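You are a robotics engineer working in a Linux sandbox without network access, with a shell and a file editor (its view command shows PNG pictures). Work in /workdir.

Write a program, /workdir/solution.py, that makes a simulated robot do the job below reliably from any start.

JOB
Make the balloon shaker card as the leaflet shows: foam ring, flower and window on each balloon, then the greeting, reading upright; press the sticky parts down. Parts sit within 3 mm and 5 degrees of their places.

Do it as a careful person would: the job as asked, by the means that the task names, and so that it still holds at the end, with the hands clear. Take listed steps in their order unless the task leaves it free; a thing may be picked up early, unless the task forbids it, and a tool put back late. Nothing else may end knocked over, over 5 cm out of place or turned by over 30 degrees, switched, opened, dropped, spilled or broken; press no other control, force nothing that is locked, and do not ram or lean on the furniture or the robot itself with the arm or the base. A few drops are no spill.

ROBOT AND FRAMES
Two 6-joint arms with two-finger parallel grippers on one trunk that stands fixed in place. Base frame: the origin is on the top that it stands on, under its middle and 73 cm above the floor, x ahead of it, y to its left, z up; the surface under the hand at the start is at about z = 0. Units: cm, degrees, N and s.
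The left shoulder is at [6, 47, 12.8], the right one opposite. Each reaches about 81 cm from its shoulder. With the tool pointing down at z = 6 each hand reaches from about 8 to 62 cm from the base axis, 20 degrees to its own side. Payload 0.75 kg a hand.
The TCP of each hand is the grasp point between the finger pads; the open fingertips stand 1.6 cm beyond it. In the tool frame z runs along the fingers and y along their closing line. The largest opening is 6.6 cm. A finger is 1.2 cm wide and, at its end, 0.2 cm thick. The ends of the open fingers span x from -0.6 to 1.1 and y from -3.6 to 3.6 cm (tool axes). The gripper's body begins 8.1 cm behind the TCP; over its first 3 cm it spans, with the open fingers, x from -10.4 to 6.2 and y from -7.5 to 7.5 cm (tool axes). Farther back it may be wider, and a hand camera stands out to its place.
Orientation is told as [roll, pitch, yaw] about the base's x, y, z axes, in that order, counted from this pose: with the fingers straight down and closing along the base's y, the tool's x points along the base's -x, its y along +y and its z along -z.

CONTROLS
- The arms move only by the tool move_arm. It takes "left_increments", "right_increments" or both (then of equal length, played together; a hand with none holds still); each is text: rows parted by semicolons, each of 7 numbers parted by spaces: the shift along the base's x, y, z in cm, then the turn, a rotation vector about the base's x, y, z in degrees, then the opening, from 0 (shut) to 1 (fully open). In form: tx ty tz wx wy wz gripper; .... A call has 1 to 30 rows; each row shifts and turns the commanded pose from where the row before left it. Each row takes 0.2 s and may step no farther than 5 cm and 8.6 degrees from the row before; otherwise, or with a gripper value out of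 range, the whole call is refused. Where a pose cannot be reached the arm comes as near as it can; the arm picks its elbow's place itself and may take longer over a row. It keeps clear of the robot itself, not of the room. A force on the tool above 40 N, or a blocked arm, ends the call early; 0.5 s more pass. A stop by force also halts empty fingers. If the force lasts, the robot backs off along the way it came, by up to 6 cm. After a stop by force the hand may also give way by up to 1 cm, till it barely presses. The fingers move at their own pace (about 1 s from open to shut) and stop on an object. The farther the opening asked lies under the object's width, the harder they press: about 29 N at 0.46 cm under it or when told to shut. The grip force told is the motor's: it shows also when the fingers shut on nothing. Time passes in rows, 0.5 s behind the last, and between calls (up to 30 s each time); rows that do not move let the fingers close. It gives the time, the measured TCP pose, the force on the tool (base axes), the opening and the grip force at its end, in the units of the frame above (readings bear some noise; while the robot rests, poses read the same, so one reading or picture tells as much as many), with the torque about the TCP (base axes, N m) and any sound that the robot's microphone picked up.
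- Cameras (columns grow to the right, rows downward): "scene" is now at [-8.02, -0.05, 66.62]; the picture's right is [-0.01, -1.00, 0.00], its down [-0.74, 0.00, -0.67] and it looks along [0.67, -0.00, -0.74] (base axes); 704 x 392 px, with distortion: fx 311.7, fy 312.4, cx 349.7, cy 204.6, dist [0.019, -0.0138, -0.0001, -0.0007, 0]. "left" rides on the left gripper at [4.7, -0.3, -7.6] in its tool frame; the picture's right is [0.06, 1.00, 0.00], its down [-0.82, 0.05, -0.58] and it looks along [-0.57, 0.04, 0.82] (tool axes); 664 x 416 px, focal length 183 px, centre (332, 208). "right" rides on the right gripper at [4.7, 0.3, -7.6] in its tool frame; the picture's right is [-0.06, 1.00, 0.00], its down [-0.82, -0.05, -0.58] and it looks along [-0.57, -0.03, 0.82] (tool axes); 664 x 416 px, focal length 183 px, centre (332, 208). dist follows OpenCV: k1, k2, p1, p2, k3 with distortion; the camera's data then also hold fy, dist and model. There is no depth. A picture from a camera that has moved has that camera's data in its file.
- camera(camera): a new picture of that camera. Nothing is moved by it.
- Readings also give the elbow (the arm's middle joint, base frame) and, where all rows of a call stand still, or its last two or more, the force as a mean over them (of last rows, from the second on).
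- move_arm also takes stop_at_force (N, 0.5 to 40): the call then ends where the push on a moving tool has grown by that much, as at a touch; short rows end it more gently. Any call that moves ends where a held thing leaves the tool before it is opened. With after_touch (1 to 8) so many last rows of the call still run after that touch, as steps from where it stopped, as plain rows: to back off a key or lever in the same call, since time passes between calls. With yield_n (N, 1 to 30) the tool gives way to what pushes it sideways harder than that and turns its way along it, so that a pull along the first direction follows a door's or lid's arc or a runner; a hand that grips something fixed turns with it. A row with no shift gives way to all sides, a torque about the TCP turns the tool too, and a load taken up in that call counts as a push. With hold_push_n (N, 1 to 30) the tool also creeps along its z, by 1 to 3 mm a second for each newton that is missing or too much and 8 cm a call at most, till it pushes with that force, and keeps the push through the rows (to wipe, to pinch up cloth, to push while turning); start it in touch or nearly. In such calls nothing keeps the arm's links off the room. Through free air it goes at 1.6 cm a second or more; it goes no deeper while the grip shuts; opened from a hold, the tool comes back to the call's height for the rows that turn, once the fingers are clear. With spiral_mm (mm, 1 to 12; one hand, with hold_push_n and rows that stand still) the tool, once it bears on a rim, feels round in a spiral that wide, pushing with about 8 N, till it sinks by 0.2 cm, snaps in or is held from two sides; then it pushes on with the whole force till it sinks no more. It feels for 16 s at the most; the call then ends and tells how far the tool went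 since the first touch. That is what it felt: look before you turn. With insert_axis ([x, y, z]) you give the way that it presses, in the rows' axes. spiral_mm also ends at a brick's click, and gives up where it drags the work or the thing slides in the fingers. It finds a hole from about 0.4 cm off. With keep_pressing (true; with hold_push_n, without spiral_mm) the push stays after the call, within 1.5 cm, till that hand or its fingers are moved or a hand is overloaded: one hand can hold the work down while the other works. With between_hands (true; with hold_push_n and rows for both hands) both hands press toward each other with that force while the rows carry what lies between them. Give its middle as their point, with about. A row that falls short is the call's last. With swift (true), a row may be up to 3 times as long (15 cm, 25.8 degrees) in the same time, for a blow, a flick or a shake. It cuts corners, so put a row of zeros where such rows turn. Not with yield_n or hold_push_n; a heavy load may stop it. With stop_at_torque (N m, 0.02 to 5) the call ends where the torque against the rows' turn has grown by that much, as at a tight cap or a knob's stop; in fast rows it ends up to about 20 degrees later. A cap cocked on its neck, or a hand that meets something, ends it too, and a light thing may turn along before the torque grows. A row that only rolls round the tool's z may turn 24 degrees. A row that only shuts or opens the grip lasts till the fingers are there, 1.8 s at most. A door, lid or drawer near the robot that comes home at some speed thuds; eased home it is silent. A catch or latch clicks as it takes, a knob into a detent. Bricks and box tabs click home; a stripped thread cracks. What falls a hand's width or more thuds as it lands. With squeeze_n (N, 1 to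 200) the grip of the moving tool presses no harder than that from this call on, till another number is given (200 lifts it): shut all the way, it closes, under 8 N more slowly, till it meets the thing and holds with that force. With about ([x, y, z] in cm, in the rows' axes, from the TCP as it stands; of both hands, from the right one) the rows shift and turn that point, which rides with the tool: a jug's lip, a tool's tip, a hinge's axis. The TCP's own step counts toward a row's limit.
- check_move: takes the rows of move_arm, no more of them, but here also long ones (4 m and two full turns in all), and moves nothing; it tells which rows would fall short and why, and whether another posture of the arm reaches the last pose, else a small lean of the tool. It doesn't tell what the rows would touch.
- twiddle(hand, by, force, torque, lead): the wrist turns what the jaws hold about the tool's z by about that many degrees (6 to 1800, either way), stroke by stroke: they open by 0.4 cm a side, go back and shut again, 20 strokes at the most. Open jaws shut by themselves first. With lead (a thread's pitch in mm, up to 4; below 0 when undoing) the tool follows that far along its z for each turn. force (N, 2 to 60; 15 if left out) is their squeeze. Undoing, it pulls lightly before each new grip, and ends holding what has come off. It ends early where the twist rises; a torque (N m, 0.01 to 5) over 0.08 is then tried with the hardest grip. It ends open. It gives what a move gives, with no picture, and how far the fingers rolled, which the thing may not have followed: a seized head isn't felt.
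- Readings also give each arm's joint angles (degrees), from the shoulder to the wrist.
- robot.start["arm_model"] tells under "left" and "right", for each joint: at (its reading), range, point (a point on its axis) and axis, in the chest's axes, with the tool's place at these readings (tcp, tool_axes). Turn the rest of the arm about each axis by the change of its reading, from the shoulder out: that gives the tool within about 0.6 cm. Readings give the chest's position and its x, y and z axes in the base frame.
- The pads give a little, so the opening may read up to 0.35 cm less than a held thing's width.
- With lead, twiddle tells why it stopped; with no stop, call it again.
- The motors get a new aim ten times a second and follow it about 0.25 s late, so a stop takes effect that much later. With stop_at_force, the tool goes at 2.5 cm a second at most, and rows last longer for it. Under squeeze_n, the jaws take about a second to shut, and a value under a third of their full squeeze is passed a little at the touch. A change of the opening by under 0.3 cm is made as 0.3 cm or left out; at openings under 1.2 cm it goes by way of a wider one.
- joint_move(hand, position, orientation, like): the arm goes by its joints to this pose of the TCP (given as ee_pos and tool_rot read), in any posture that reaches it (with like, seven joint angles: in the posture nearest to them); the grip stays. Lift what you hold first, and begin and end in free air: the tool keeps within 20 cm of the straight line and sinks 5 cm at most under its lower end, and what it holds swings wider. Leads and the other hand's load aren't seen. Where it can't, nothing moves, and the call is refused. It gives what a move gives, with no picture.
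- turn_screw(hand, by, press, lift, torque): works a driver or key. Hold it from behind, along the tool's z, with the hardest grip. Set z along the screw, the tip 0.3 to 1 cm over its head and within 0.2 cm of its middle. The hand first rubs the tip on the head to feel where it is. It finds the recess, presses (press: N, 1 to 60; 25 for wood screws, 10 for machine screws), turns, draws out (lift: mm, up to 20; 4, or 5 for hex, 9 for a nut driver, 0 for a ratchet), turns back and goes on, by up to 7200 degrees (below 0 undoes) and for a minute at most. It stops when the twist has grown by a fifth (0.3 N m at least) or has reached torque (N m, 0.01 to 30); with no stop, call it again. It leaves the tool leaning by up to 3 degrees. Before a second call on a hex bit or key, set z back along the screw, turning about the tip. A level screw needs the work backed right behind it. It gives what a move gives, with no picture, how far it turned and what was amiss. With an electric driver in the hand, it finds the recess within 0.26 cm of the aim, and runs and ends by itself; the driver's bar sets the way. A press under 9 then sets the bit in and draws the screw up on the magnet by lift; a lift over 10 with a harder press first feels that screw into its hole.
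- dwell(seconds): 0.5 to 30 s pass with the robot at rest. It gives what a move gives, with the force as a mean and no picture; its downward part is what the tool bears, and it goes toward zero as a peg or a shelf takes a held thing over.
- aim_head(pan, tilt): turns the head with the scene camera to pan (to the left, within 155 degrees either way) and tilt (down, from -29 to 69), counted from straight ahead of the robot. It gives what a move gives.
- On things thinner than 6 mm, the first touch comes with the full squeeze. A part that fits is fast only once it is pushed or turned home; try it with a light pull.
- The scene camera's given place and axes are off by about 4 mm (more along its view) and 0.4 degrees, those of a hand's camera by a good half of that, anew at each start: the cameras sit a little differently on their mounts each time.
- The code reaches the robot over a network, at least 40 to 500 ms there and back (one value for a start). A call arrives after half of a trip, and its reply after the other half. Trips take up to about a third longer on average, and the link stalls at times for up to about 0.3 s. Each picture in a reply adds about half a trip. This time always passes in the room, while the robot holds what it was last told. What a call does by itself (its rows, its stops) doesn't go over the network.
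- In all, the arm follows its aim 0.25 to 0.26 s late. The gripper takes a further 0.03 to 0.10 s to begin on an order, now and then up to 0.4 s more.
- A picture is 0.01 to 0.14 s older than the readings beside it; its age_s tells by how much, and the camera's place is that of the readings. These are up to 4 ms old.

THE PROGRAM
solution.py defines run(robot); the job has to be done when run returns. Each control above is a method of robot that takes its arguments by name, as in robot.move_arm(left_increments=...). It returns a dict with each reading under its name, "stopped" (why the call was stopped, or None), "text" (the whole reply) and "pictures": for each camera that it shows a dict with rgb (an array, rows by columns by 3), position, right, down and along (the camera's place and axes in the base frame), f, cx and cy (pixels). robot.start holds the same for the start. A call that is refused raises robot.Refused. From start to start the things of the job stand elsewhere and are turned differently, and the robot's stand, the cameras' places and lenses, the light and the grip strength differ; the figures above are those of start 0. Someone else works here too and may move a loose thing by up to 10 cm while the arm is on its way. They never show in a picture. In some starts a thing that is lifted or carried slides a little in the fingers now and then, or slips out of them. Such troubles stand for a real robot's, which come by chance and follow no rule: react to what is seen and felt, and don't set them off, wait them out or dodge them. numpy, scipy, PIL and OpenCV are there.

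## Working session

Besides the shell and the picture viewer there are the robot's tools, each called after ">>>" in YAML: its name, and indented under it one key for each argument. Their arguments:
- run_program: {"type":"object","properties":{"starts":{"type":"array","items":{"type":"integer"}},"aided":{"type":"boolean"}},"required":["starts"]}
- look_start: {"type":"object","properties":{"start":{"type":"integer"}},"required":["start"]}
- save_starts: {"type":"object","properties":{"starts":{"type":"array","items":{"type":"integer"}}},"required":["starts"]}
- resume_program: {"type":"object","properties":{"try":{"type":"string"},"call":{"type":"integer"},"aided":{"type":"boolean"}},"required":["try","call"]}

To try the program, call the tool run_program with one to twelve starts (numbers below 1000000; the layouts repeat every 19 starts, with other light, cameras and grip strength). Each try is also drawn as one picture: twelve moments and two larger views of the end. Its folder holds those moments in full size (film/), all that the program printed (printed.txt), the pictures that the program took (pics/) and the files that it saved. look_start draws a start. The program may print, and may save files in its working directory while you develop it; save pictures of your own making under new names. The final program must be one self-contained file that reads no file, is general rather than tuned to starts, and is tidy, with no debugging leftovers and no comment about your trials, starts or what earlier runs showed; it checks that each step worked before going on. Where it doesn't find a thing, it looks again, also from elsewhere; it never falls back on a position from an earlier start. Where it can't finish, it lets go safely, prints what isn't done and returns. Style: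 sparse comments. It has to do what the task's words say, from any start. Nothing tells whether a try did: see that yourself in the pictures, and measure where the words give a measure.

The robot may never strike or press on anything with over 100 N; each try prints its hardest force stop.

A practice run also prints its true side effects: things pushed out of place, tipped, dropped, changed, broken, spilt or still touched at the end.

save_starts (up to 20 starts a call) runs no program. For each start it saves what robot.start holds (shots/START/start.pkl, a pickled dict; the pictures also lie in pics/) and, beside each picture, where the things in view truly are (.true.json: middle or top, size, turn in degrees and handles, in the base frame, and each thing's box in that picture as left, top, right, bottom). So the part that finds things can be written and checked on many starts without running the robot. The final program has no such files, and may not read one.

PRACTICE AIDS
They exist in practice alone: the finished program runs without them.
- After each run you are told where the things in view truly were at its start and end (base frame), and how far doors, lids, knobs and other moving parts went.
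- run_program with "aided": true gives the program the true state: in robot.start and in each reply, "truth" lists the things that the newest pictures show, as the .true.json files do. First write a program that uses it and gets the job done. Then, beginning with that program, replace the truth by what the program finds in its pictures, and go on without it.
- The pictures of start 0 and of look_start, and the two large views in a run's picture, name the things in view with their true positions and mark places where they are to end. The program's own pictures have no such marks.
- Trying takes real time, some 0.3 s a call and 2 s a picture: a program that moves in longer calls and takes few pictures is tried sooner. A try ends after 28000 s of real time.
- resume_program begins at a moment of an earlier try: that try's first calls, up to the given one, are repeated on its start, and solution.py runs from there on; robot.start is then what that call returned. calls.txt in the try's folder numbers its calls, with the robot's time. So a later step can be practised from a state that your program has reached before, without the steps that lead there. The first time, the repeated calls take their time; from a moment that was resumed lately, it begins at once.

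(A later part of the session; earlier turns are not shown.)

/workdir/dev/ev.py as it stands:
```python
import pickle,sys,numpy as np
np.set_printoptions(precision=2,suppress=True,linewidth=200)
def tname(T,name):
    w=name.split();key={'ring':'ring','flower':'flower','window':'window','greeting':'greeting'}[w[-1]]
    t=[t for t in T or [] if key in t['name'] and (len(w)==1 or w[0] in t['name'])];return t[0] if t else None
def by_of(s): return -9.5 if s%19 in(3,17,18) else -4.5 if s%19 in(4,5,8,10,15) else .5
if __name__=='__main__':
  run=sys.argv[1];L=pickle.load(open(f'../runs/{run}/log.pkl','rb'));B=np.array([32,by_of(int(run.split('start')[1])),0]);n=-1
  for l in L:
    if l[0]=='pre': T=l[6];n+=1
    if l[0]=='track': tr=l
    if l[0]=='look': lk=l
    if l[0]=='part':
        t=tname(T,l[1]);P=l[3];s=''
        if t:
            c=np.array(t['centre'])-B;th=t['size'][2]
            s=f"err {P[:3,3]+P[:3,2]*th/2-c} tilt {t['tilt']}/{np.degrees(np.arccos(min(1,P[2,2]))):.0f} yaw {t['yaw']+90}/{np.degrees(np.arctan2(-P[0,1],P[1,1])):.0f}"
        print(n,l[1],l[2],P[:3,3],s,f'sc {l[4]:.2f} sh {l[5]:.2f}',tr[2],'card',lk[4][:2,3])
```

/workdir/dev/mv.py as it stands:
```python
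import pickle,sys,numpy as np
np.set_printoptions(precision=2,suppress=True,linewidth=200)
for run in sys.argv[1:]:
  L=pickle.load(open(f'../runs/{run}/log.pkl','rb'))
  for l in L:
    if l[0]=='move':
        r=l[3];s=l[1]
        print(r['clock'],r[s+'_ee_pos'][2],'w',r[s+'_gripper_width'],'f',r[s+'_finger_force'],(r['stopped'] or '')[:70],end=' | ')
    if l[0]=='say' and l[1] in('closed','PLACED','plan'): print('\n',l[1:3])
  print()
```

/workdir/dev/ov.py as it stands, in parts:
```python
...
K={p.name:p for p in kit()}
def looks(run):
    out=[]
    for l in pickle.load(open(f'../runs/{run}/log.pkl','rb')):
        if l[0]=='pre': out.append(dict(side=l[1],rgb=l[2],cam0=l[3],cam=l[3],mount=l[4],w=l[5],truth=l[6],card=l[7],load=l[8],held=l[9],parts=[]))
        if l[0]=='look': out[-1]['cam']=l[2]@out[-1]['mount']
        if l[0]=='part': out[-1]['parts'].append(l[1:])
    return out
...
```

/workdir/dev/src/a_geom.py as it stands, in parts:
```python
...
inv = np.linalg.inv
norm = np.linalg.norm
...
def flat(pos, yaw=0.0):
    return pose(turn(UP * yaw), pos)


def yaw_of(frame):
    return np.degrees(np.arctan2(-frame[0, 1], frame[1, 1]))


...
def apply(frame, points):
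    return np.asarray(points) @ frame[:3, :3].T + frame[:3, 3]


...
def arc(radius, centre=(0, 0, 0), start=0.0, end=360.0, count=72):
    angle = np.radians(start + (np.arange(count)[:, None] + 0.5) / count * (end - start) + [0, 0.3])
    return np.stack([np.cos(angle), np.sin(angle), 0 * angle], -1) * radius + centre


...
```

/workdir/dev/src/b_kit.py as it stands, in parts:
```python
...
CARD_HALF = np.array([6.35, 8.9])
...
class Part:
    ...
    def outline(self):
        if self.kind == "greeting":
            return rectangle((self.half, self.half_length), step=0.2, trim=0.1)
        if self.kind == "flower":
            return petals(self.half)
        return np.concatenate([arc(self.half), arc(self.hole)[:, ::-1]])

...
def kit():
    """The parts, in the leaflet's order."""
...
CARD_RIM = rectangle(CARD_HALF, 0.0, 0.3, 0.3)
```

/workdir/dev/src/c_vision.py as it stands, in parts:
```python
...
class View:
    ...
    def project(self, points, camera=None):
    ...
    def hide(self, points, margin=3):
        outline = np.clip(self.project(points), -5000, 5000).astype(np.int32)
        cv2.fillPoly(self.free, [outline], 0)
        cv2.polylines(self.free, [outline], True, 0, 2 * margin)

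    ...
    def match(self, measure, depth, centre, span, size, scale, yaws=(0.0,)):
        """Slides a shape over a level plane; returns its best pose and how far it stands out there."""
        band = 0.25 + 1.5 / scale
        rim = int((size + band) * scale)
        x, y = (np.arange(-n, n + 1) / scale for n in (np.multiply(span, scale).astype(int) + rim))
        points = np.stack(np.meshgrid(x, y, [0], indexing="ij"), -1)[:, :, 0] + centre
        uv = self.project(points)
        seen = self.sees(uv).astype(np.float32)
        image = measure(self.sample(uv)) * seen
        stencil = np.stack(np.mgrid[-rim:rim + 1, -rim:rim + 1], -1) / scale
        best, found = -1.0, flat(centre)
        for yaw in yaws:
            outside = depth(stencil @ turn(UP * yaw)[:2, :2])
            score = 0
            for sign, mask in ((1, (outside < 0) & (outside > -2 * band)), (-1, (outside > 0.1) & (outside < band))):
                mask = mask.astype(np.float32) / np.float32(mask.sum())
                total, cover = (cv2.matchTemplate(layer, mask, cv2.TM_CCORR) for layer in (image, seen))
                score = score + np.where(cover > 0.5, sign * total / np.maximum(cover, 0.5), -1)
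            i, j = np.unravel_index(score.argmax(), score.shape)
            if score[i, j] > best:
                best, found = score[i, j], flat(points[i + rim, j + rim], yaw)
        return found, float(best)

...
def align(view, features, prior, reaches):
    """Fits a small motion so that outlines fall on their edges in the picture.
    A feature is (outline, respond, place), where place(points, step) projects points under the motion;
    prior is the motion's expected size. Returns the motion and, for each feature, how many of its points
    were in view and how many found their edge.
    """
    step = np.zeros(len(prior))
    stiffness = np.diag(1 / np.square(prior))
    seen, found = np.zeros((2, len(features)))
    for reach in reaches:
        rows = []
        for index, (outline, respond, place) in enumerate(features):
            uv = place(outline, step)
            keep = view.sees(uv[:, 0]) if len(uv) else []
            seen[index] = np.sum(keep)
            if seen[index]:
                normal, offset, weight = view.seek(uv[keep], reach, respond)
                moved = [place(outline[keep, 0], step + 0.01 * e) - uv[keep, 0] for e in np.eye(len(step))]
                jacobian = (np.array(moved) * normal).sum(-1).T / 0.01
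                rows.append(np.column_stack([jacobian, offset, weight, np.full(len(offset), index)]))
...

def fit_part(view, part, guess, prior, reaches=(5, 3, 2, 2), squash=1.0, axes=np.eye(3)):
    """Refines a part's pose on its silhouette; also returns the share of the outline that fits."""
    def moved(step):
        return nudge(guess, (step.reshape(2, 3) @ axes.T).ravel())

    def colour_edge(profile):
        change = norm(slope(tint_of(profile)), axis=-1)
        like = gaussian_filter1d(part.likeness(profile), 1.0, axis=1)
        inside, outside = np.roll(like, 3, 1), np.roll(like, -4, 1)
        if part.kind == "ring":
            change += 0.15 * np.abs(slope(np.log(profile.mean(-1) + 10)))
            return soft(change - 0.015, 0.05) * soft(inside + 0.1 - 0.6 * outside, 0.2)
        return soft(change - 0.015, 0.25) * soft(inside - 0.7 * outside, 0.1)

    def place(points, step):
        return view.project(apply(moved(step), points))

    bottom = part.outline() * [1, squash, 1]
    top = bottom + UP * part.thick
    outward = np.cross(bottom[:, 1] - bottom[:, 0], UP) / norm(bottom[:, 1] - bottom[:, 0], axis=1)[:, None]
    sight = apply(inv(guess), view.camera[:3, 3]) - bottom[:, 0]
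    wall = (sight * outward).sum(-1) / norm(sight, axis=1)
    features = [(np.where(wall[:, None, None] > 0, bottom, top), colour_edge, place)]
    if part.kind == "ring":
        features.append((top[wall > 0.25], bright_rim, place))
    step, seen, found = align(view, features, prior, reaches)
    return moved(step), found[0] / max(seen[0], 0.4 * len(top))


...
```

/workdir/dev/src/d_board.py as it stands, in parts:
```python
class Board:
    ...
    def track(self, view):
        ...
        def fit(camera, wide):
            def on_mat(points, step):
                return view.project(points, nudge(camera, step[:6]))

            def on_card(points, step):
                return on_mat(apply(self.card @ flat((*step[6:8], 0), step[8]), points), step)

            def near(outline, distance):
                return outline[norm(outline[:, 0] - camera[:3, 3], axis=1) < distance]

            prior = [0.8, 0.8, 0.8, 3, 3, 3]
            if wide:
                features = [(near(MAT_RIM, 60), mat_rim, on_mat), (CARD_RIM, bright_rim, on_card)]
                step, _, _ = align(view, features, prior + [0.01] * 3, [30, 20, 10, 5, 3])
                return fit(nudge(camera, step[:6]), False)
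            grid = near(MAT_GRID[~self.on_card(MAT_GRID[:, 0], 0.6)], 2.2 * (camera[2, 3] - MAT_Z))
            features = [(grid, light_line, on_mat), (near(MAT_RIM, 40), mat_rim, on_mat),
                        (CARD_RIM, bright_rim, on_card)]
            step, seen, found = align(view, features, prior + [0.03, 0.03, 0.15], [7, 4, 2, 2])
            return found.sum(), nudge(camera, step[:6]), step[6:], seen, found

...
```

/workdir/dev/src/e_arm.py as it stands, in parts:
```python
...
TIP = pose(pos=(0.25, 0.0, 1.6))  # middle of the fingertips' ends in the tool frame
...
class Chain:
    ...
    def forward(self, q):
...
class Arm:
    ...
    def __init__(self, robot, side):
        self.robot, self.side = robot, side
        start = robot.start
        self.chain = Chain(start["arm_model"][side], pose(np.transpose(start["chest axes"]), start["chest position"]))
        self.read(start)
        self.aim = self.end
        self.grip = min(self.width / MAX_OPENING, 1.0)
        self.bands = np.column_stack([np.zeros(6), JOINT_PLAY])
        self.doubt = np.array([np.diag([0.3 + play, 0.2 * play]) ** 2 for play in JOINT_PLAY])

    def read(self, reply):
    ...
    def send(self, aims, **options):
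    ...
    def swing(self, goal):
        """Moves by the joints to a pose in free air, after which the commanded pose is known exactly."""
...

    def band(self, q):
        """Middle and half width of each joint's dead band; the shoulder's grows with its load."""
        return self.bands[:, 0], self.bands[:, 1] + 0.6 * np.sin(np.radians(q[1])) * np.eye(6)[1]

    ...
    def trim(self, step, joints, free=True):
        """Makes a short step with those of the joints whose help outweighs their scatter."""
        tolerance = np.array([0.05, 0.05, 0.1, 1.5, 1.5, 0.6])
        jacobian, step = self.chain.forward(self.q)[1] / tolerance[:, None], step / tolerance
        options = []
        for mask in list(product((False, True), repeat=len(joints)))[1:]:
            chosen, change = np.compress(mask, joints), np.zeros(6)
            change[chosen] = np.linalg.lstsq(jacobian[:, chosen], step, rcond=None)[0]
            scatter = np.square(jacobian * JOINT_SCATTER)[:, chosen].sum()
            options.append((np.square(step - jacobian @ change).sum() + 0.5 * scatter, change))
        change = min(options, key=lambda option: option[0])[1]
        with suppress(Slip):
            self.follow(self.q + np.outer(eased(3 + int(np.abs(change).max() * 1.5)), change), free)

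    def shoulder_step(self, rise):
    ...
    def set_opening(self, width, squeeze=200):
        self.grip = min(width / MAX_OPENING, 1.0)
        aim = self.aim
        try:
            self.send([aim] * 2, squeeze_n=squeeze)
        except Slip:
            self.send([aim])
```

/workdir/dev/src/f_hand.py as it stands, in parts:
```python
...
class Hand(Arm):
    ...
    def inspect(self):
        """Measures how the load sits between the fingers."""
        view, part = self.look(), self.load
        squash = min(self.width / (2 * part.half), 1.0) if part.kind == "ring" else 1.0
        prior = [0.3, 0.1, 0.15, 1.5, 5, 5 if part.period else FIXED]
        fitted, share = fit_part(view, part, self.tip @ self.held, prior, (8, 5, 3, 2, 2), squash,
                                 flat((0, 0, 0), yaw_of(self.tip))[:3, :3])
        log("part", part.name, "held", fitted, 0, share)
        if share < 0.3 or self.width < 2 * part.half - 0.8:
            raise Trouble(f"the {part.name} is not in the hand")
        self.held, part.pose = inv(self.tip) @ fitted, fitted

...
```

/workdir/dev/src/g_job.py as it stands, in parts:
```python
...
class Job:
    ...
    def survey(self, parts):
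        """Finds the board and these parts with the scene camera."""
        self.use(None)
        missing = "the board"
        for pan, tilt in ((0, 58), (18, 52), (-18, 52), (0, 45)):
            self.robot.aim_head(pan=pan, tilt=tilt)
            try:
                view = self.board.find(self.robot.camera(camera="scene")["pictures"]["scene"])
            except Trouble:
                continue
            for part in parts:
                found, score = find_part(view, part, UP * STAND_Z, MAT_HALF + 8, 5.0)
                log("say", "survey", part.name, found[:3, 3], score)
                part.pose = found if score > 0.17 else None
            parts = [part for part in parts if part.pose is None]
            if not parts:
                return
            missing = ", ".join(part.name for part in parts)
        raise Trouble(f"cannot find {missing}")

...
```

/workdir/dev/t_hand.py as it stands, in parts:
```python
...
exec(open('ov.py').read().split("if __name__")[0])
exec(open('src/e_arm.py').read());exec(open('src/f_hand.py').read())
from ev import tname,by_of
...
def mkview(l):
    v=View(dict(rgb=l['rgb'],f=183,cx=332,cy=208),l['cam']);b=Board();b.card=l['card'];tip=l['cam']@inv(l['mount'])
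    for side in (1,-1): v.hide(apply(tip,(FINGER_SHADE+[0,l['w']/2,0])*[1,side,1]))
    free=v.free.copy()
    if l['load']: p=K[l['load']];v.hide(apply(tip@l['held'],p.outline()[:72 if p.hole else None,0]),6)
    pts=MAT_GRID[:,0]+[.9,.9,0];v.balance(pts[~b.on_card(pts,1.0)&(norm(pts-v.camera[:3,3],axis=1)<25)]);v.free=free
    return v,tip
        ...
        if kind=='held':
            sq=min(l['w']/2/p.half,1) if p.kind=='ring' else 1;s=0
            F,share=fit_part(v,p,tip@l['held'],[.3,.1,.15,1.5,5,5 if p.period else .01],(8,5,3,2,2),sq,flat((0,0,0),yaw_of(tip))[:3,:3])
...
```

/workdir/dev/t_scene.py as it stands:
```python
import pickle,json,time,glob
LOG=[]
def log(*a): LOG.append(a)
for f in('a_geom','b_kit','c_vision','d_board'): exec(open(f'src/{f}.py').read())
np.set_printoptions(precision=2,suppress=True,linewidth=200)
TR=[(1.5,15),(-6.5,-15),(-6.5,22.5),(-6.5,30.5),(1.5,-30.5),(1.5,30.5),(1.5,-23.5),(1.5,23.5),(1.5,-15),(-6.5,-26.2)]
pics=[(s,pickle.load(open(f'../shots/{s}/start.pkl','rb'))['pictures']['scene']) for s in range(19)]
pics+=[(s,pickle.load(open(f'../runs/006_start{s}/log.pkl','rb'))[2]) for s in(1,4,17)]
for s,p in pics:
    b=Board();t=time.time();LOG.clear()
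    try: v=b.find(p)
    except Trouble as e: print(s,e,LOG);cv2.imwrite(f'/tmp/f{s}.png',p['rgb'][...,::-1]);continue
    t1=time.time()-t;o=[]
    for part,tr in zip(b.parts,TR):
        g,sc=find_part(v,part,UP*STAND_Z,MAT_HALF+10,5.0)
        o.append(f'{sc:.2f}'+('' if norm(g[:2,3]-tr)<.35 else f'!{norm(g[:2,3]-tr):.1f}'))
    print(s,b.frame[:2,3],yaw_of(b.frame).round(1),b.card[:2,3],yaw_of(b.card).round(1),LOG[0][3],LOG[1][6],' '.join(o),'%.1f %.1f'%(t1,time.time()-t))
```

```bash
cd /workdir/dev; for r in 017_start6 017_start7; do python ev.py $r; python mv.py $r; grep -v survey ../runs/$r/say.txt | head -50; done; head -3 ../runs/017_start7/say.txt;  python ov.py 017_start6 -3 -2 -1 017_start7 0 1; ls ../runs/017_start7/pics
```

```text
1 large ring lie [ 1.49 14.98  2.6 ] err [-0.01 -0.02 -0.05] tilt 0/0 yaw 0.0/0 sc 0.77 sh 0.69 [359  42  93] card [-2.71 -0.06]
2 large ring lie [ 1.5  14.98  2.6 ] err [ 0.   -0.02 -0.05] tilt 0/0 yaw 0.0/-0 sc 0.75 sh 0.72 [290  21  85] card [-2.72 -0.06]
3 large ring held [ 1.72 14.9   6.64] err [0.02 0.   0.09] tilt 1/2 yaw 0.0/-68 sc 0.00 sh 0.84 [331  48  72] card [-2.72 -0.06]
4 large ring held [-0.51  5.12  6.45] err [-0.02  0.02  0.1 ] tilt 1/2 yaw 0.0/-67 sc 0.00 sh 0.70 [278  49  78] card [-2.73 -0.04]
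5 large ring held [-0.59  5.15  2.5 ] err [ 0.01 -0.05  0.05] tilt 1/1 yaw 0.0/-68 sc 0.00 sh 0.67 [159  39  99] card [-2.74 -0.02]
6 large ring lie [-0.61  5.21  1.8 ] err [-0.01  0.01 -0.05] tilt 0/0 yaw 0.0/-0 sc 0.42 sh 0.67 [213  49 137] card [-2.76 -0.01]
7 large ring lie [-0.61  5.2   1.8 ] err [-0.01 -0.   -0.05] tilt 0/0 yaw 0.0/-0 sc 0.38 sh 0.60 [164   0 120] card [-2.77 -0.  ]
8 large ring lie [-0.61  5.21  1.81] err [-0.01  0.01 -0.04] tilt 0/0 yaw 0.0/-0 sc 0.23 sh 0.67 [196  22  75] card [-2.77  0.02]
10 medium ring lie [ -6.5 -15.    2.6] err [-0.    0.   -0.05] tilt 0/0 yaw 0.0/0 sc 0.77 sh 0.76 [294  35 128] card [-2.77  0.02]
11 medium ring lie [ -6.5 -15.    2.6] err [-0.    0.   -0.05] tilt 0/0 yaw 0.0/0 sc 0.68 sh 0.71 [195  29 120] card [-2.77  0.02]
12 medium ring held [ -6.51 -14.82   6.45] err [-0.12  0.18  3.8 ] tilt 0/2 yaw 2.0/67 sc 0.00 sh 0.05 [240  46  96] card [-2.77  0.02]

 ('plan', 'large ring')
9.5 12.64 w 6.6 f 0.1  | 10.5 12.66 w 6.6 f 0.1  | 13.7 7.56 w 6.6 f 0.1  | 14.7 7.56 w 6.6 f 0.1  | 17.9 5.46 w 6.6 f 0.2  | 20.9 4.34 w 6.6 f 0.1  | 23.3 4.54 w 6.6 f 0.1  | 25.6 4.56 w 6.6 f 0.0  | 28.1 4.53 w 6.6 f 0.1  | 30.7 4.54 w 5.32 f 1.3 stopped in row 2 (left hand): the held thing left the tool; the comman | 31.5 4.55 w 5.32 f 1.1  | 
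 ('closed', 5.32)
34.9 8.33 w 5.32 f 0.6  | 38.3 8.2 w 5.32 f 1.4  | 41.7 4.91 w 5.32 f 0.3  | 44.1 4.35 w 5.32 f 1.1  | 46.6 4.21 w 5.32 f 1.3  | 49.0 4.25 w 5.32 f 1.2  | 51.7 3.84 w 5.32 f 0.6  | 54.1 3.8 w 5.32 f 1.0  | 56.7 3.79 w 5.32 f 1.0  | 57.9 3.8 w 6.32 f 0.1  | 61.1 5.81 w 6.32 f 0.1  | 
 ('PLACED', 'large ring')
64.5 5.28 w 6.32 f 0.0  | 65.7 5.3 w 4.84 f 0.1  | 68.4 4.69 w 4.84 f 0.1  | 70.8 4.22 w 4.84 f 0.0  | 74.2 4.01 w 4.8 f 0.0  | 75.8 4.12 w 4.84 f 0.1  | 78.8 5.86 w 4.84 f 0.1  | 84.8 5.83 w 4.84 f 0.0  | 85.7 5.83 w 4.84 f 0.0  | 88.7 4.22 w 4.84 f 0.0  | 91.5 4.24 w 4.84 f 0.1  | 93.9 4.1 w 4.84 f 0.1  | 97.3 3.99 w 4.84 f 0.1  | 98.7 4.03 w 4.84 f 0.8  | 101.6 5.72 w 4.84 f 0.2  | 
 ('plan', 'medium ring')
104.6 7.56 w 4.84 f 0.0  | 107.8 15.78 w 4.84 f 0.1  | 113.8 12.54 w 6.6 f 0.0  | 114.7 12.56 w 6.6 f 0.0  | 117.9 7.58 w 6.6 f 0.0  | 119.1 7.59 w 6.0 f 0.0  | 122.5 5.45 w 6.0 f 0.0  | 125.5 4.5 w 6.0 f 0.0  | 128.2 4.55 w 4.56 f 1.3 stopped in row 2 (right hand): the held thing left the tool; the comma | 129.7 4.82 w 4.64 f 0.1  | 
 ('closed', 4.64)
133.1 8.59 w 4.64 f 0.1  | 
plan large ring left -67.50 0
  settle [-0.03 -0.1   0.   -0.18 -0.1  -0.03] 1.00
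  settle [ 0.03 -0.1   0.    0.05 -0.04  0.07] -0.12
  settle [ 0.04 -0.15  0.   -0.05  0.04  0.17] 0.08
  settle [-0.05 -0.06  0.    0.17  0.24 -0.13] 0.10
  settle [ 0.06 -0.01  0.    0.22 -0.05 -0.03] 0.07
closed 5.32
  settle [ 0.   -0.06  0.   -0.01  0.01 -0.01] 0.80
  settle [-0.04 -0.05  0.    0.18  0.19  0.09] 0.24
  settle [ 0.08 -0.2   0.   -0.24  0.05 -0.02] 0.11
  settle [-0.05  0.03  0.    0.46  0.33 -0.01] 0.14
  settle [-0.08  0.01  0.    0.6   0.15  0.13] 0.57
  settle [-0.03 -0.05  0.    0.45  0.17  0.22] 0.16
  settle [-0.02 -0.01  0.    0.53  0.1   0.22] 0.12
down [-0.08 -0.03  0.    0.47  0.29  0.22] 0.24
PLACED large ring 0.18 0.00
  settle [ 0.1   0.    0.    0.29 -0.69  0.1 ] 1.15
  settle [ 0.09 -0.03  0.    0.19 -0.63  0.2 ] 0.54
  settle [ 0.02 -0.02  0.    0.16 -0.45  0.21] 0.07
PRESS large ring [ 3.7  -7.62 19.86] [-0.03  0.07 -0.21 -0.    0.   -0.1 ] [-0.04  0.06 -0.04]
  settle [ 0.08  0.11  0.   -1.33  0.68 -0.13] 1.69
  settle [ 0.09  0.09  0.   -1.33  0.84 -0.08] 0.08
  settle [-0.01 -0.07  0.   -1.15 -0.08 -0.12] 0.10
  settle [ 0.03 -0.09  0.   -1.12 -0.4  -0.04] -0.04
PRESS large ring [ 0.88 -1.13 18.41] [-0.05  0.01 -0.11 -0.1   0.29  0.12] [-0.07  0.09 -0.05]
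plan medium ring right 67.50 0
  settle [ 0.1   0.    0.    0.29 -0.14 -0.01] 0.99
  settle [-0.05 -0.07  0.   -0.08 -0.01 -0.13] 0.04
closed 4.64
Traceback (most recent call last):
  File "solution.py", line 1032, in run
    real_run(robot)
    ~~~~~~~~^^^^^^^
  File "solution.py", line 1018, in run
    Job(robot).run()
    ~~~~~~~~~~~~~~^^
  File "solution.py", line 1011, in run
    self.place(part, *self.pick(part))
                      ~~~~~~~~~^^^^^^
  File "solution.py", line 950, in pick
    hand.inspect()
    ~~~~~~~~~~~~^^
  File "solution.py", line 810, in inspect
    raise Trouble(f"the {part.name} is not in the hand")
<run_path>.Trouble: the medium ring is not in the hand

1 large ring lie [-1.23 -5.69  2.6 ] err [ -2.73 -20.69  -0.05] tilt 0/0 yaw 0.0/0 sc 0.11 sh 0.10 [256  75  73] card [-2.74 -0.01]

 ('plan', 'large ring')
12.2 11.93 w 6.61 f 0.1  | 13.4 11.96 w 6.61 f 0.1  | 17.3 7.21 w 6.61 f 0.1  | 18.6 7.22 w 6.61 f 0.0  | 
plan large ring left -67.50 4
Traceback (most recent call last):
  File "solution.py", line 1032, in run
    real_run(robot)
    ~~~~~~~~^^^^^^^
  File "solution.py", line 1018, in run
    Job(robot).run()
    ~~~~~~~~~~~~~~^^
  File "solution.py", line 1011, in run
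    self.place(part, *self.pick(part))
                      ~~~~~~~~~^^^^^^
  File "solution.py", line 934, in pick
    self.locate(view, part, 2.0)
    ~~~~~~~~~~~^^^^^^^^^^^^^^^^^
  File "solution.py", line 921, in locate
    raise Trouble(f"the {part.name} is not where it was")
<run_path>.Trouble: the large ring is not where it was

survey large ring [-2.  -6.   2.6] 0.32
survey medium ring [ -6.4 -15.    2.6] 0.68
survey small ring [-6.2 22.6  2.6] 0.35
000_left.json
000_left.png
000_right.json
000_right.png
000_scene.json
000_scene.png
005_scene.json
005_scene.png
009_left.json
009_left.png
013_left.json
013_left.png
```

View /tmp/m.png

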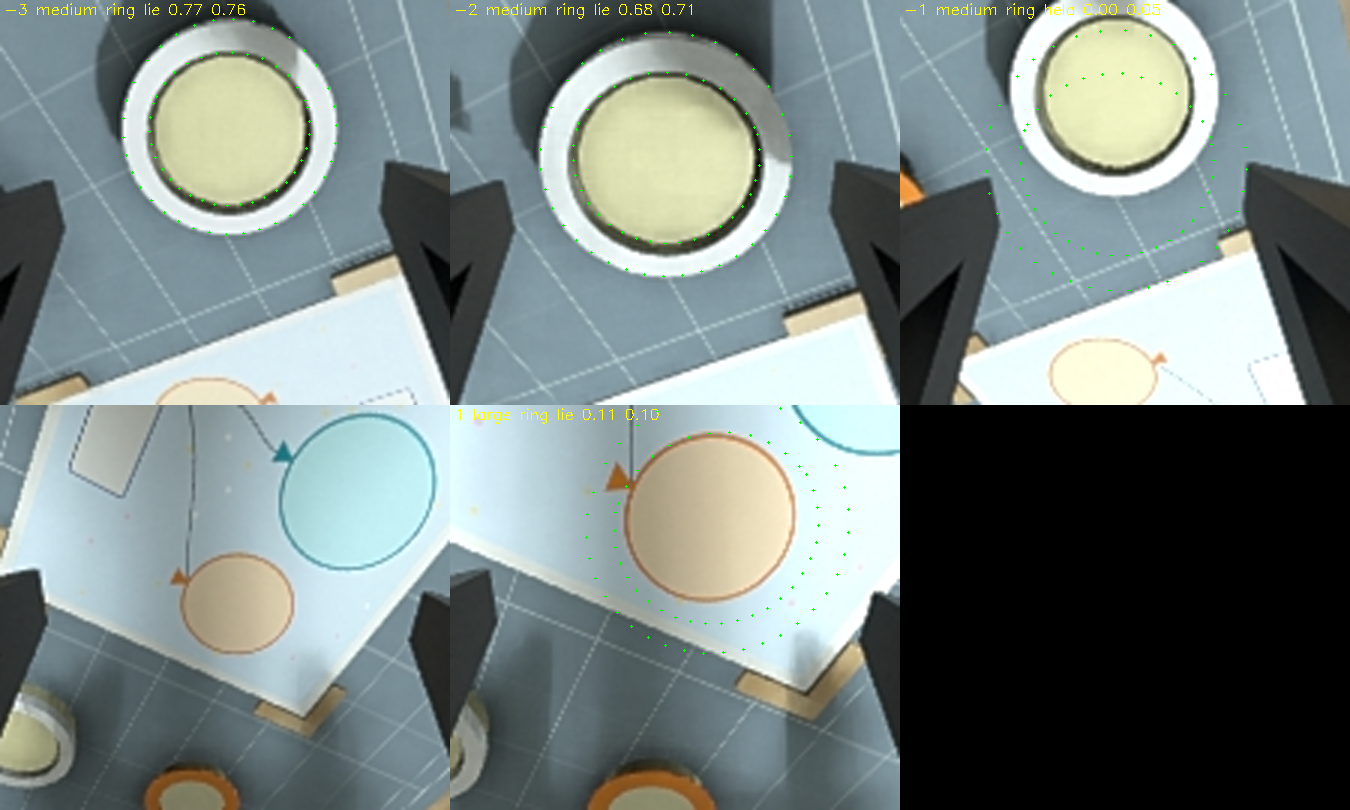

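```bash
cd /workdir/dev; python - <<'E'
import pickle,numpy as np
def log(*a):pass
for f in('a_geom','e_arm'): exec(open(f'src/{f}.py').read())
np.set_printoptions(precision=2,suppress=True,linewidth=200)
L=pickle.load(open(f'../runs/017_start6/log.pkl','rb'))
for l in L:
    if l[0]=='move':
        r=l[3];s=l[1]
        if 25<r['clock']<35 or r['clock']>122:
            print(r['clock'],'aim',(l[2]@inv(TIP))[:3,3],'meas',r[s+'_ee_pos'],r[s+'_joint angles'],r[s+'_gripper_width'],r[s+'_wrist_force'])
            if r['stopped']: print(r['text'][:600])
            for t in r.get('truth') or []:
                if 'medium' in t['name'] and r['clock']>122: print('    ',t['centre'],t['tilt'])
E
```

```text
25.6 aim [33.55 14.25  5.49] meas [33.42, 14.53, 4.56] [49.5, 18.9, 0.0, 100.6, 0.8, 57.6, -14.6] 6.6 [1.6, -0.9, 1.0]
28.1 aim [33.54 14.26  5.45] meas [33.31, 14.49, 4.53] [49.5, 18.9, 0.0, 100.6, 1.1, 57.6, -14.8] 6.6 [-3.3, 4.2, -1.3]
30.7 aim [33.54 14.26  5.45] meas [33.41, 14.51, 4.54] [49.5, 18.9, 0.0, 100.6, 0.8, 57.6, -14.8] 5.32 [1.8, -1.6, 1.7]
clock: 30.7
left_ee_pos: [33.41, 14.51, 4.54]
left_tool_rot: [0.0, -3.1, -63.8]
left_wrist_force: [1.8, -1.6, 1.7]
left_mean force: [-1.2, 1.46, -0.6]
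left_moment: [0.2, 0.23, 0.02]
left_gripper_width: 5.32
left_finger_force: 1.3
left_joint angles: [49.5, 18.9, 0.0, 100.6, 0.8, 57.6, -14.8]
left_elbow: [16.0, 35.32, 39.3]
right_ee_pos: [30.36, -39.79, 25.06]
right_tool_rot: [0.6, 0.9, 45.1]
right_wrist_force: [0.0, -0.8, -1.1]
right_mean force: [2.99, 1.34, 0.14]
right_moment: [0.14, -0.18, 0.06]
right_gripper_width: 6.6
right_finger_force: 0.0
right_joint angles: [16.4, -19.0, 0.0, 105.3, 0.1
31.5 aim [33.54 14.26  5.45] meas [33.4, 14.5, 4.55] [49.5, 18.9, 0.0, 100.6, 0.9, 57.6, -14.8] 5.32 [3.6, -3.7, -3.7]
34.9 aim [33.58 14.37  8.69] meas [33.57, 14.42, 8.33] [49.5, 15.6, 0.0, 97.7, 0.7, 63.0, -14.8] 5.32 [1.1, -1.8, -1.6]
122.5 aim [ 25.58 -13.24   6.6 ] meas [25.46, -13.53, 5.45] [60.2, 12.2, 0.0, 108.8, -0.8, 56.5, -7.6] 6.0 [0.8, 1.9, -0.9]
     [25.5, -14.5, 2.9] 0
125.5 aim [ 25.49 -13.4    5.54] meas [25.52, -13.62, 4.5] [60.0, 13.6, 0.0, 108.9, -0.7, 56.1, -7.8] 6.0 [-1.6, -2.2, -1.7]
     [25.5, -14.5, 2.9] 0
128.2 aim [ 25.49 -13.4    5.54] meas [25.48, -13.6, 4.55] [60.0, 13.6, 0.0, 108.8, -0.6, 56.2, -7.9] 4.56 [-1.1, -1.7, 0.6]
clock: 128.2
left_ee_pos: [30.32, 39.72, 24.99]
left_tool_rot: [-0.5, 1.0, -45.0]
left_wrist_force: [-3.3, 1.5, -3.7]
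left_mean force: [4.47, -2.01, 0.88]
left_moment: [-0.16, -0.23, -0.04]
left_gripper_width: 4.84
left_finger_force: 0.0
left_joint angles: [16.7, -19.1, 0.0, 105.5, 0.0, 94.7, -28.4]
left_elbow: [2.01, 48.19, 43.11]
right_ee_pos: [25.48, -13.6, 4.55]
right_tool_rot: [-0.7, -1.4, 68.2]
right_wrist_force: [-1.1, -1.7, 0.6]
right_mean force: [-1.65, -2.07, -1.23]
right_moment: [0.05, -0.01, -0.02]
right_gripper_width: 4.56
right_finger_force: 1.3
right_joint angles: [60.0, 13.6, 0
     [25.5, -14.5, 2.9] 0
129.7 aim [ 25.49 -13.4    5.54] meas [25.51, -13.46, 4.82] [60.3, 13.1, 0.0, 108.9, -1.1, 55.8, -7.1] 4.64 [3.9, 6.1, -4.0]
     [25.6, -14.5, 2.9] 0
133.1 aim [ 25.48 -13.24   8.84] meas [25.56, -13.27, 8.59] [60.4, 9.2, 0.0, 106.3, -1.2, 60.9, -6.9] 4.64 [0.4, 2.6, -1.3]
     [25.6, -14.5, 2.9] 0
```

View /workdir/runs/017_start7/pics/005_scene.png

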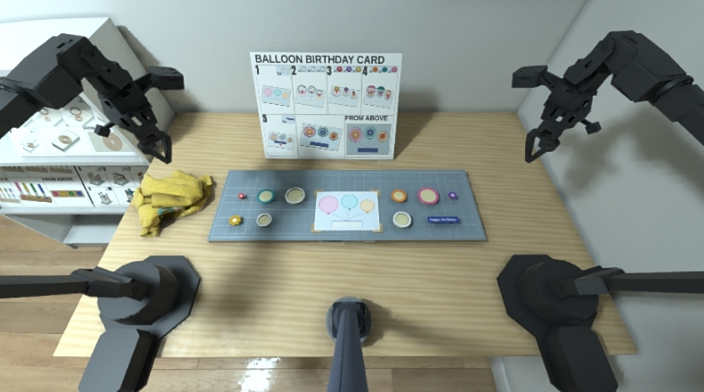

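```bash
cd /workdir/dev; cat > t_card.py <<'E'
exec(open('t_hand.py').read().split("if __name__")[0])
for run in sys.argv[1:]:
  for i,l in enumerate(looks(run)):
    v,tip=mkview(l);card=flat((-2.8,0,1.8));o=''
    if l['load']: p=K[l['load']];v.hide(apply(tip@l['held'],p.outline()[:72 if p.hole else None,0]),6)
    if norm(v.camera[:3,3]-card[:3,3])>22: continue
    for p in kit()[:3]:
        c=np.array(p.place)
        def place(pts,s): return v.project(apply(card,(pts-c)*(1+s[2]/p.half)+c+[s[0],s[1],0]))
        s,seen,found=align(v,[(arc(p.half,c),dark_line,place)],[.3,.3,.1],[3,2,2])
        o+=f' | {s} {found[0]}' if found[0]>45 else ' | -'
    s,seen,found=align(v,[(CARD_RIM,bright_rim,lambda pts,s:v.project(apply(card@flat((*s[:2],0),s[2]),pts*(1+s[3]/np.array([*CARD_HALF,1e9])))))],[.3,.3,1,.1],[3,2,2])
    print(run,i,o,'rim',s,found)
E
python t_card.py 015_start6 015_start3 017_start6 016_start7 017_start7
```

```text
Traceback (most recent call last):
  File "/workdir/dev/t_card.py", line 1, in <module>
    exec(open('t_hand.py').read().split("if __name__")[0])
    ~~~~^^^^^^^^^^^^^^^^^^^^^^^^^^^^^^^^^^^^^^^^^^^^^^^^^^
  File "<string>", line 2
    exec(open('ov.py').read().split("
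                                    ^
SyntaxError: unterminated string literal (detected at line 2)
```

```bash
cd /workdir/dev; sed -i "1s/.*/exec(open('t_hand.py').read().split('\\\\nif __name__')[0])/" t_card.py; head -1 t_card.py; python t_card.py 015_start6 015_start3 017_start6 016_start7 017_start7
```

```text
exec(open('t_hand.py').read().split('\nif __name__')[0])
015_start6 2  | - | [ 0.02 -0.06 -0.05] 50 | - rim [ 0.02 -0.08  0.12  0.04] [83]
015_start6 4  | - | - | - rim [ 0.02 -0.02  0.12  0.02] [114]
015_start6 5  | - | [ 0.   -0.02 -0.05] 62 | [ 0.01 -0.02 -0.05] 46 rim [ 0.02 -0.02  0.11  0.01] [123]
015_start6 6  | - | [-0.01 -0.01 -0.05] 71 | [ 0.   -0.01 -0.06] 65 rim [ 0.01 -0.02  0.09  0.02] [138]
015_start6 7  | - | [-0.01 -0.01 -0.05] 71 | [-0.   -0.   -0.06] 71 rim [ 0.   -0.01  0.06  0.01] [126]
015_start6 8  | - | - | [-0.01  0.01 -0.05] 72 rim [0.01 0.02 0.02 0.01] [74]
015_start6 13  | - | - | [-0.04  0.03 -0.05] 71 rim [-0.04  0.05  0.03  0.03] [95]
015_start6 14  | - | - | [-0.05  0.04 -0.05] 54 rim [-0.04  0.06  0.01  0.02] [92]
015_start6 15  | - | - | [-0.06  0.04 -0.05] 61 rim [-0.04  0.05  0.02  0.02] [111]
015_start6 16  | - | - | [-0.05  0.04 -0.05] 54 rim [-0.04  0.03  0.07  0.01] [82]
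015_start6 17  | - | - | [-0.03  0.03 -0.05] 72 rim [-0.01  0.03  0.04  0.01] [74]
015_start6 21  | - | - | - rim [-0.05  0.05  0.07  0.02] [65]
015_start6 22  | - | - | - rim [-0.04  0.03 -0.07  0.01] [63]
015_start3 2  | - | [ 0.02 -0.09 -0.04] 50 | - rim [ 0.02 -0.09  0.13  0.03] [83]
015_start3 4  | - | - | - rim [0.01 0.01 0.02 0.02] [114]
015_start3 5  | - | [ 0.    0.02 -0.05] 60 | [-0.01  0.02 -0.05] 46 rim [0.01 0.02 0.08 0.01] [119]
015_start3 6  | - | [-0.01  0.02 -0.05] 72 | [-0.    0.02 -0.05] 66 rim [0.   0.03 0.06 0.01] [133]
015_start3 7  | - | [-0.03  0.02 -0.05] 70 | [-0.03  0.01 -0.05] 70 rim [-0.02  0.04 -0.03  0.03] [134]
015_start3 8  | - | - | - rim [-0.02  0.05 -0.09  0.02] [73]
015_start3 9  | - | - | [-0.01  0.03 -0.05] 71 rim [ 0.01  0.03 -0.05  0.01] [70]
017_start6 2  | - | [ 0.02 -0.07 -0.05] 50 | - rim [ 0.02 -0.09  0.13  0.04] [83]
017_start6 4  | - | - | - rim [ 0.01 -0.04  0.18  0.02] [115]
017_start6 5  | - | [ 0.03 -0.04 -0.05] 59 | [ 0.04 -0.05 -0.05] 46 rim [ 0.03 -0.05  0.15  0.03] [124]
017_start6 6  | - | [ 0.01 -0.   -0.05] 72 | [ 0.02  0.   -0.06] 72 rim [ 0.04 -0.01  0.07  0.01] [136]
017_start6 7  | - | [ 0.   -0.01 -0.06] 72 | [ 0.01 -0.   -0.06] 67 rim [ 0.   -0.02  0.04  0.02] [126]
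017_start6 8  | - | - | [ 0.    0.   -0.05] 72 rim [0.02 0.02 0.   0.01] [75]
016_start7 4  | - | [ 0.03 -0.03 -0.05] 52 | - rim [ 0.03 -0.01  0.2   0.01] [58]
016_start7 5  | - | [-0.01 -0.01 -0.04] 47 | - rim [-0.    0.01  0.01  0.01] [60]
016_start7 6  | [-0.05  0.03 -0.04] 72 | - | - rim [-0.05  0.04 -0.04  0.02] [90]
016_start7 8  | [ 0.   -0.01 -0.04] 64 | [ 0.04 -0.01 -0.05] 72 | [ 0.07 -0.02 -0.06] 66 rim [ 0.02 -0.03  0.29  0.03] [119]
017_start7 0  | [ 0.01  0.01 -0.05] 71 | [ 0.01  0.   -0.05] 70 | [ 0.01 -0.01 -0.05] 69 rim [ 0.02 -0.   -0.    0.03] [141]
017_start7 1  | - | [ 0.01  0.02 -0.04] 72 | [ 0.01  0.01 -0.04] 71 rim [ 0.02  0.01 -0.05  0.03] [98]
```

```bash
cd /workdir/dev; cat > t_sq.py <<'E'
exec(open('t_hand.py').read().split('\nif __name__')[0])
src=open('src/c_vision.py').read()
D=[]
for run in sys.argv[1:]:
  B=np.array([32,by_of(int(run.split('start')[1])),0])
  for i,l in enumerate(looks(run)):
    for name,kind,P,sc,sh in l['parts']:
        if kind=='held' and sh>.2 and 'ring' in name: D.append((l,K[name],*mkview(l),np.array(tname(l['truth'],name)['centre'])-B))
for k,m in ((0,1),(.5,1),(.9,1),(.9,.7),(0,0),(.9,1.3)):
    exec(src.replace('* [1, squash, 1]',f'* [1+{k*m}*(1-squash), 1-{m}*(1-squash), 1]'))
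    R=[]
    for l,p,v,tip,c in D:
        ax=flat((0,0,0),yaw_of(tip))[:3,:3]
        F,share=fit_part(v,p,tip@l['held'],[.3,.1,.15,1.5,5,.01],(8,5,3,2,2),min(l['w']/2/p.half,1),ax)
        R.append([*(ax.T@(F[:3,3]+F[:3,2]*.25-c)),share])
    R=np.array(R);print(k,m,R.mean(0),R.std(0),len(R))
E
python t_sq.py 015_start6 015_start3 017_start6 014_start3
```

```text
0 1 [-0.04 -0.    0.06  0.72] [0.05 0.03 0.05 0.13] 23
0.5 1 [-0.02 -0.    0.04  0.67] [0.05 0.03 0.06 0.13] 23
0.9 1 [-0.01 -0.    0.03  0.65] [0.05 0.03 0.06 0.13] 23
0.9 0.7 [ 0.01  0.   -0.02  0.69] [0.06 0.03 0.07 0.12] 23
0 0 [ 0.04  0.01 -0.1   0.66] [0.06 0.03 0.09 0.11] 23
0.9 1.3 [-0.01 -0.01  0.05  0.56] [0.06 0.03 0.08 0.12] 23
```

```bash
cd /workdir/dev; python - <<'E'
def sub(f,a,b,c=1):
    s=open(f).read(); assert a in s,(f,a); open(f,'w').write(s.replace(a,b,c))
sub('src/c_vision.py','squash=1.0, axes','squash=0.0, axes')
sub('src/c_vision.py','* [1, squash, 1]','* [1 + squash / 2, 1 - squash, 1]')
sub('src/f_hand.py','squash = min(self.width / (2 * part.half), 1.0) if part.kind == "ring" else 1.0','squash = max(1 - (self.width + 0.05) / (2 * part.half), 0) * (part.kind == "ring")')
sub('src/d_board.py','prior + [0.03, 0.03, 0.15]','prior + [0.07, 0.07, 0.25]')
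sub('src/c_vision.py','''            score = 0
            for sign, mask in ((1, (outside < 0) & (outside > -2 * band)), (-1, (outside > 0.1) & (outside < band))):
                mask = mask.astype(np.float32) / np.float32(mask.sum())
                total, cover = (cv2.matchTemplate(layer, mask, cv2.TM_CCORR) for layer in (image, seen))
                score = score + np.where(cover > 0.5, sign * total / np.maximum(cover, 0.5), -1)
''','''            inner, outer = mean((outside < 0) & (outside > -2 * band)), mean((outside > 0.1) & (outside < band))
            score = np.nan_to_num((inner - outer) / (np.abs(inner) + np.abs(outer) + 0.3), nan=-1)
''')
sub('src/c_vision.py','''        best, found = -1.0, flat(centre)
''','''
        def mean(mask):
            mask = mask.astype(np.float32) / np.float32(mask.sum())
            total, cover = (cv2.matchTemplate(layer, mask, cv2.TM_CCORR) for layer in (image, seen))
            return total / np.where(cover > 0.5, cover, np.nan)

        best, found = -1.0, flat(centre)
''')
sub('src/e_arm.py','''        aim = self.aim
        try:
            self.send([aim] * 2, squeeze_n=squeeze)
        except Slip:
            self.send([aim])
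''','''        with suppress(Slip):
            self.send([self.aim] * 2, squeeze_n=squeeze)
''')
sub('src/e_arm.py','''        rows = []
        for aim in aims:''','''        rows, still = [], all(aim is self.aim for aim in aims)
        for aim in aims:''')
sub('src/e_arm.py','''                self.aim = self.end
                raise''','''                if not still:
                    self.resume()
                raise''')
sub('src/e_arm.py','''    def band(self, q):''','''    def resume(self):
        """Gives the arm a known aim where it stands, after a call that ended early."""
        self.aim = self.end
        with suppress(self.robot.Refused):
            self.swing(self.chain.forward(self.q + self.band(self.q)[0])[0])

    def band(self, q):''')
s=open('t_hand.py').read().replace("sq=min(l['w']/2/p.half,1) if p.kind=='ring' else 1","sq=max(1-(l['w']+.05)/2/p.half,0)*(p.kind=='ring')");open('t_hand.py','w').write(s)
s=open('t_scene.py').read().replace("for s,p in pics:","""import json,glob
for f in sorted(glob.glob('../runs/01[5-9]*/pics/005_scene.json')):
    d=json.load(open(f));d['rgb']=cv2.imread(f[:-4]+'png')[...,::-1];pics.append((f[8:18],d))
for s,p in pics:""").replace("<.35","<.6");open('t_scene.py','w').write(s)
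E
cat ../runs/017_start7/pics/005_scene.json; python t_scene.py
```

```text
{"position": [-9.05, -0.0, 65.28], "right": [-0.0003, -1.0, 0.0], "down": [-0.8481, 0.0002, -0.5299], "along": [0.5299, -0.0001, -0.8481], "f": 261.4, "cx": 349.7, "cy": 204.6, "fy": 261.9, "dist": [0.019, -0.0138, -0.0001, -0.0007, 0], "model": "radial", "age_s": 0.044}0 [31.99  0.68] -0.0 [-2.73 -0.04] -0.1 [313] [194] 0.56 0.58 0.57 0.56 0.55 0.44 0.45 0.43 0.41 0.60 0.6 1.0
1 [32.77  1.09] -0.3 [-2.74 -0.13] -0.2 [324] [194] 0.58 0.59 0.57 0.53 0.54 0.48 0.44 0.40 0.39 0.58 0.6 1.0
2 [32.07  1.44] -0.3 [-2.71 -0.1 ] 0.0 [323] [194] 0.53 0.50 0.53 0.52 0.43 0.41 0.28 0.33 0.30 0.46 0.6 0.9
3 [31.99 -9.64] 0.3 [-2.72 -0.  ] -0.2 [325] [194] 0.53 0.54 0.54 0.53 0.53 0.42 0.43 0.37 0.38 0.55 0.6 1.0
4 [31.88 -4.88] 0.2 [-2.72  0.05] 0.0 [320] [194] 0.50 0.58 0.52 0.56 0.57 0.45 0.48 0.41 0.43 0.57 0.5 0.9
5 [31.7  -4.84] -0.2 [-2.73 -0.01] -0.1 [321] [194] 0.53 0.56 0.57 0.53 0.55 0.38 0.40 0.36 0.37 0.55 0.5 0.9
6 [32.38  0.76] -0.3 [-2.7  -0.06] 0.0 [324] [194] 0.56 0.58 0.57 0.55 0.57 0.46 0.48 0.40 0.41 0.58 0.6 1.0
7 [31.61  0.76] 0.2 [-2.68  0.01] -0.2 [320] [194] 0.52 0.56 0.52 0.49 0.47 0.37 0.35 0.30 0.34 0.48!32.0 0.5 0.9
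8 [31.68 -4.32] -0.1 [-2.72 -0.03] -0.0 [326] [194] 0.53 0.58 0.53 0.57 0.55 0.50 0.44 0.46 0.39 0.57 0.5 0.9
9 [32.36  0.32] 0.3 [-2.71  0.09] -0.1 [321] [194] 0.56 0.54 0.55 0.55 0.51 0.44 0.39 0.41 0.38 0.51 0.6 0.9
10 [31.86 -4.94] -0.2 [-2.74  0.05] 0.0 [323] [188] 0.54 0.57 0.57 0.56 0.57 0.50 0.47 0.46 0.41 0.54 0.5 0.9
11 [31.62  0.47] -0.2 [-2.72 -0.04] -0.1 [324] [194] 0.58 0.60 0.58 0.54 0.59 0.46 0.50 0.41 0.41 0.59 0.5 0.9
12 [32.2   0.09] -0.0 [-2.72  0.07] -0.0 [325] [192] 0.57 0.57 0.57 0.54 0.52 0.47 0.37 0.39 0.37 0.53 0.6 0.9
13 [32.28  0.57] -0.1 [-2.73 -0.02] 0.0 [322] [194] 0.55 0.60 0.60 0.59 0.56 0.54 0.47 0.51 0.42 0.59 0.5 0.8
14 [31.65  0.4 ] -0.4 [-2.72 -0.01] -0.0 [325] [194] 0.56 0.60 0.55 0.54 0.59 0.46 0.49 0.42 0.43 0.57 0.5 0.9
15 [31.94 -5.62] -0.1 [-2.72  0.07] -0.0 [325] [194] 0.46 0.56 0.37 0.53 0.56 0.40 0.42 0.37 0.39 0.55 0.6 1.0
16 [32.05  0.66] 0.3 [-2.71 -0.02] 0.0 [322] [189] 0.55 0.53 0.56 0.53 0.50 0.50 0.40 0.43 0.35 0.55 0.5 0.9
17 [32.46 -8.82] 0.3 [-2.72 -0.06] 0.0 [324] [194] 0.58 0.55 0.41 0.59 0.54 0.51 0.42 0.44 0.38 0.55 0.5 0.9
18 [32.68 -9.85] 0.1 [-2.72  0.1 ] -0.1 [325] [191] 0.57 0.58 0.60 0.59 0.55 0.54 0.46 0.51 0.42 0.57 0.6 1.0
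1 [32.61  1.01] -0.3 [-2.75 -0.11] 0.2 [321] [194] 0.34 0.58 0.48 0.52 0.55 0.46 0.44 0.42 0.40 0.57 0.5 0.9
4 [31.79 -4.89] 0.2 [-2.72  0.05] 0.1 [321] [194] 0.54 0.57 0.58 0.56 0.54 0.45 0.45 0.45 0.41 0.55 0.5 0.9
17 [32.39 -8.72] 0.3 [-2.72 -0.07] -0.1 [324] [194] 0.56 0.55 0.54 0.53 0.56 0.41 0.47 0.39 0.41 0.55 0.6 1.0
016_start7 [31.63  0.75] 0.1 [-2.69 -0.  ] 0.3 [322] [189] 0.27 0.55 0.41 0.50 0.48 0.38 0.34 0.33 0.33 0.48 0.5 0.9
017_start7 [31.63  0.75] 0.1 [-2.69 -0.  ] 0.3 [322] [189] 0.27 0.55 0.41 0.50 0.48 0.38 0.34 0.33 0.33 0.48 0.5 0.9
```

```bash
cd /workdir/dev; sed -i 's/UP \* STAND_Z, MAT_HALF + 8, 5.0/UP * STAND_Z, MAT_HALF - 1, 5.0/' src/g_job.py; cat src/[a-z]_*.py > ../solution.py
```

```text
(no output)
```

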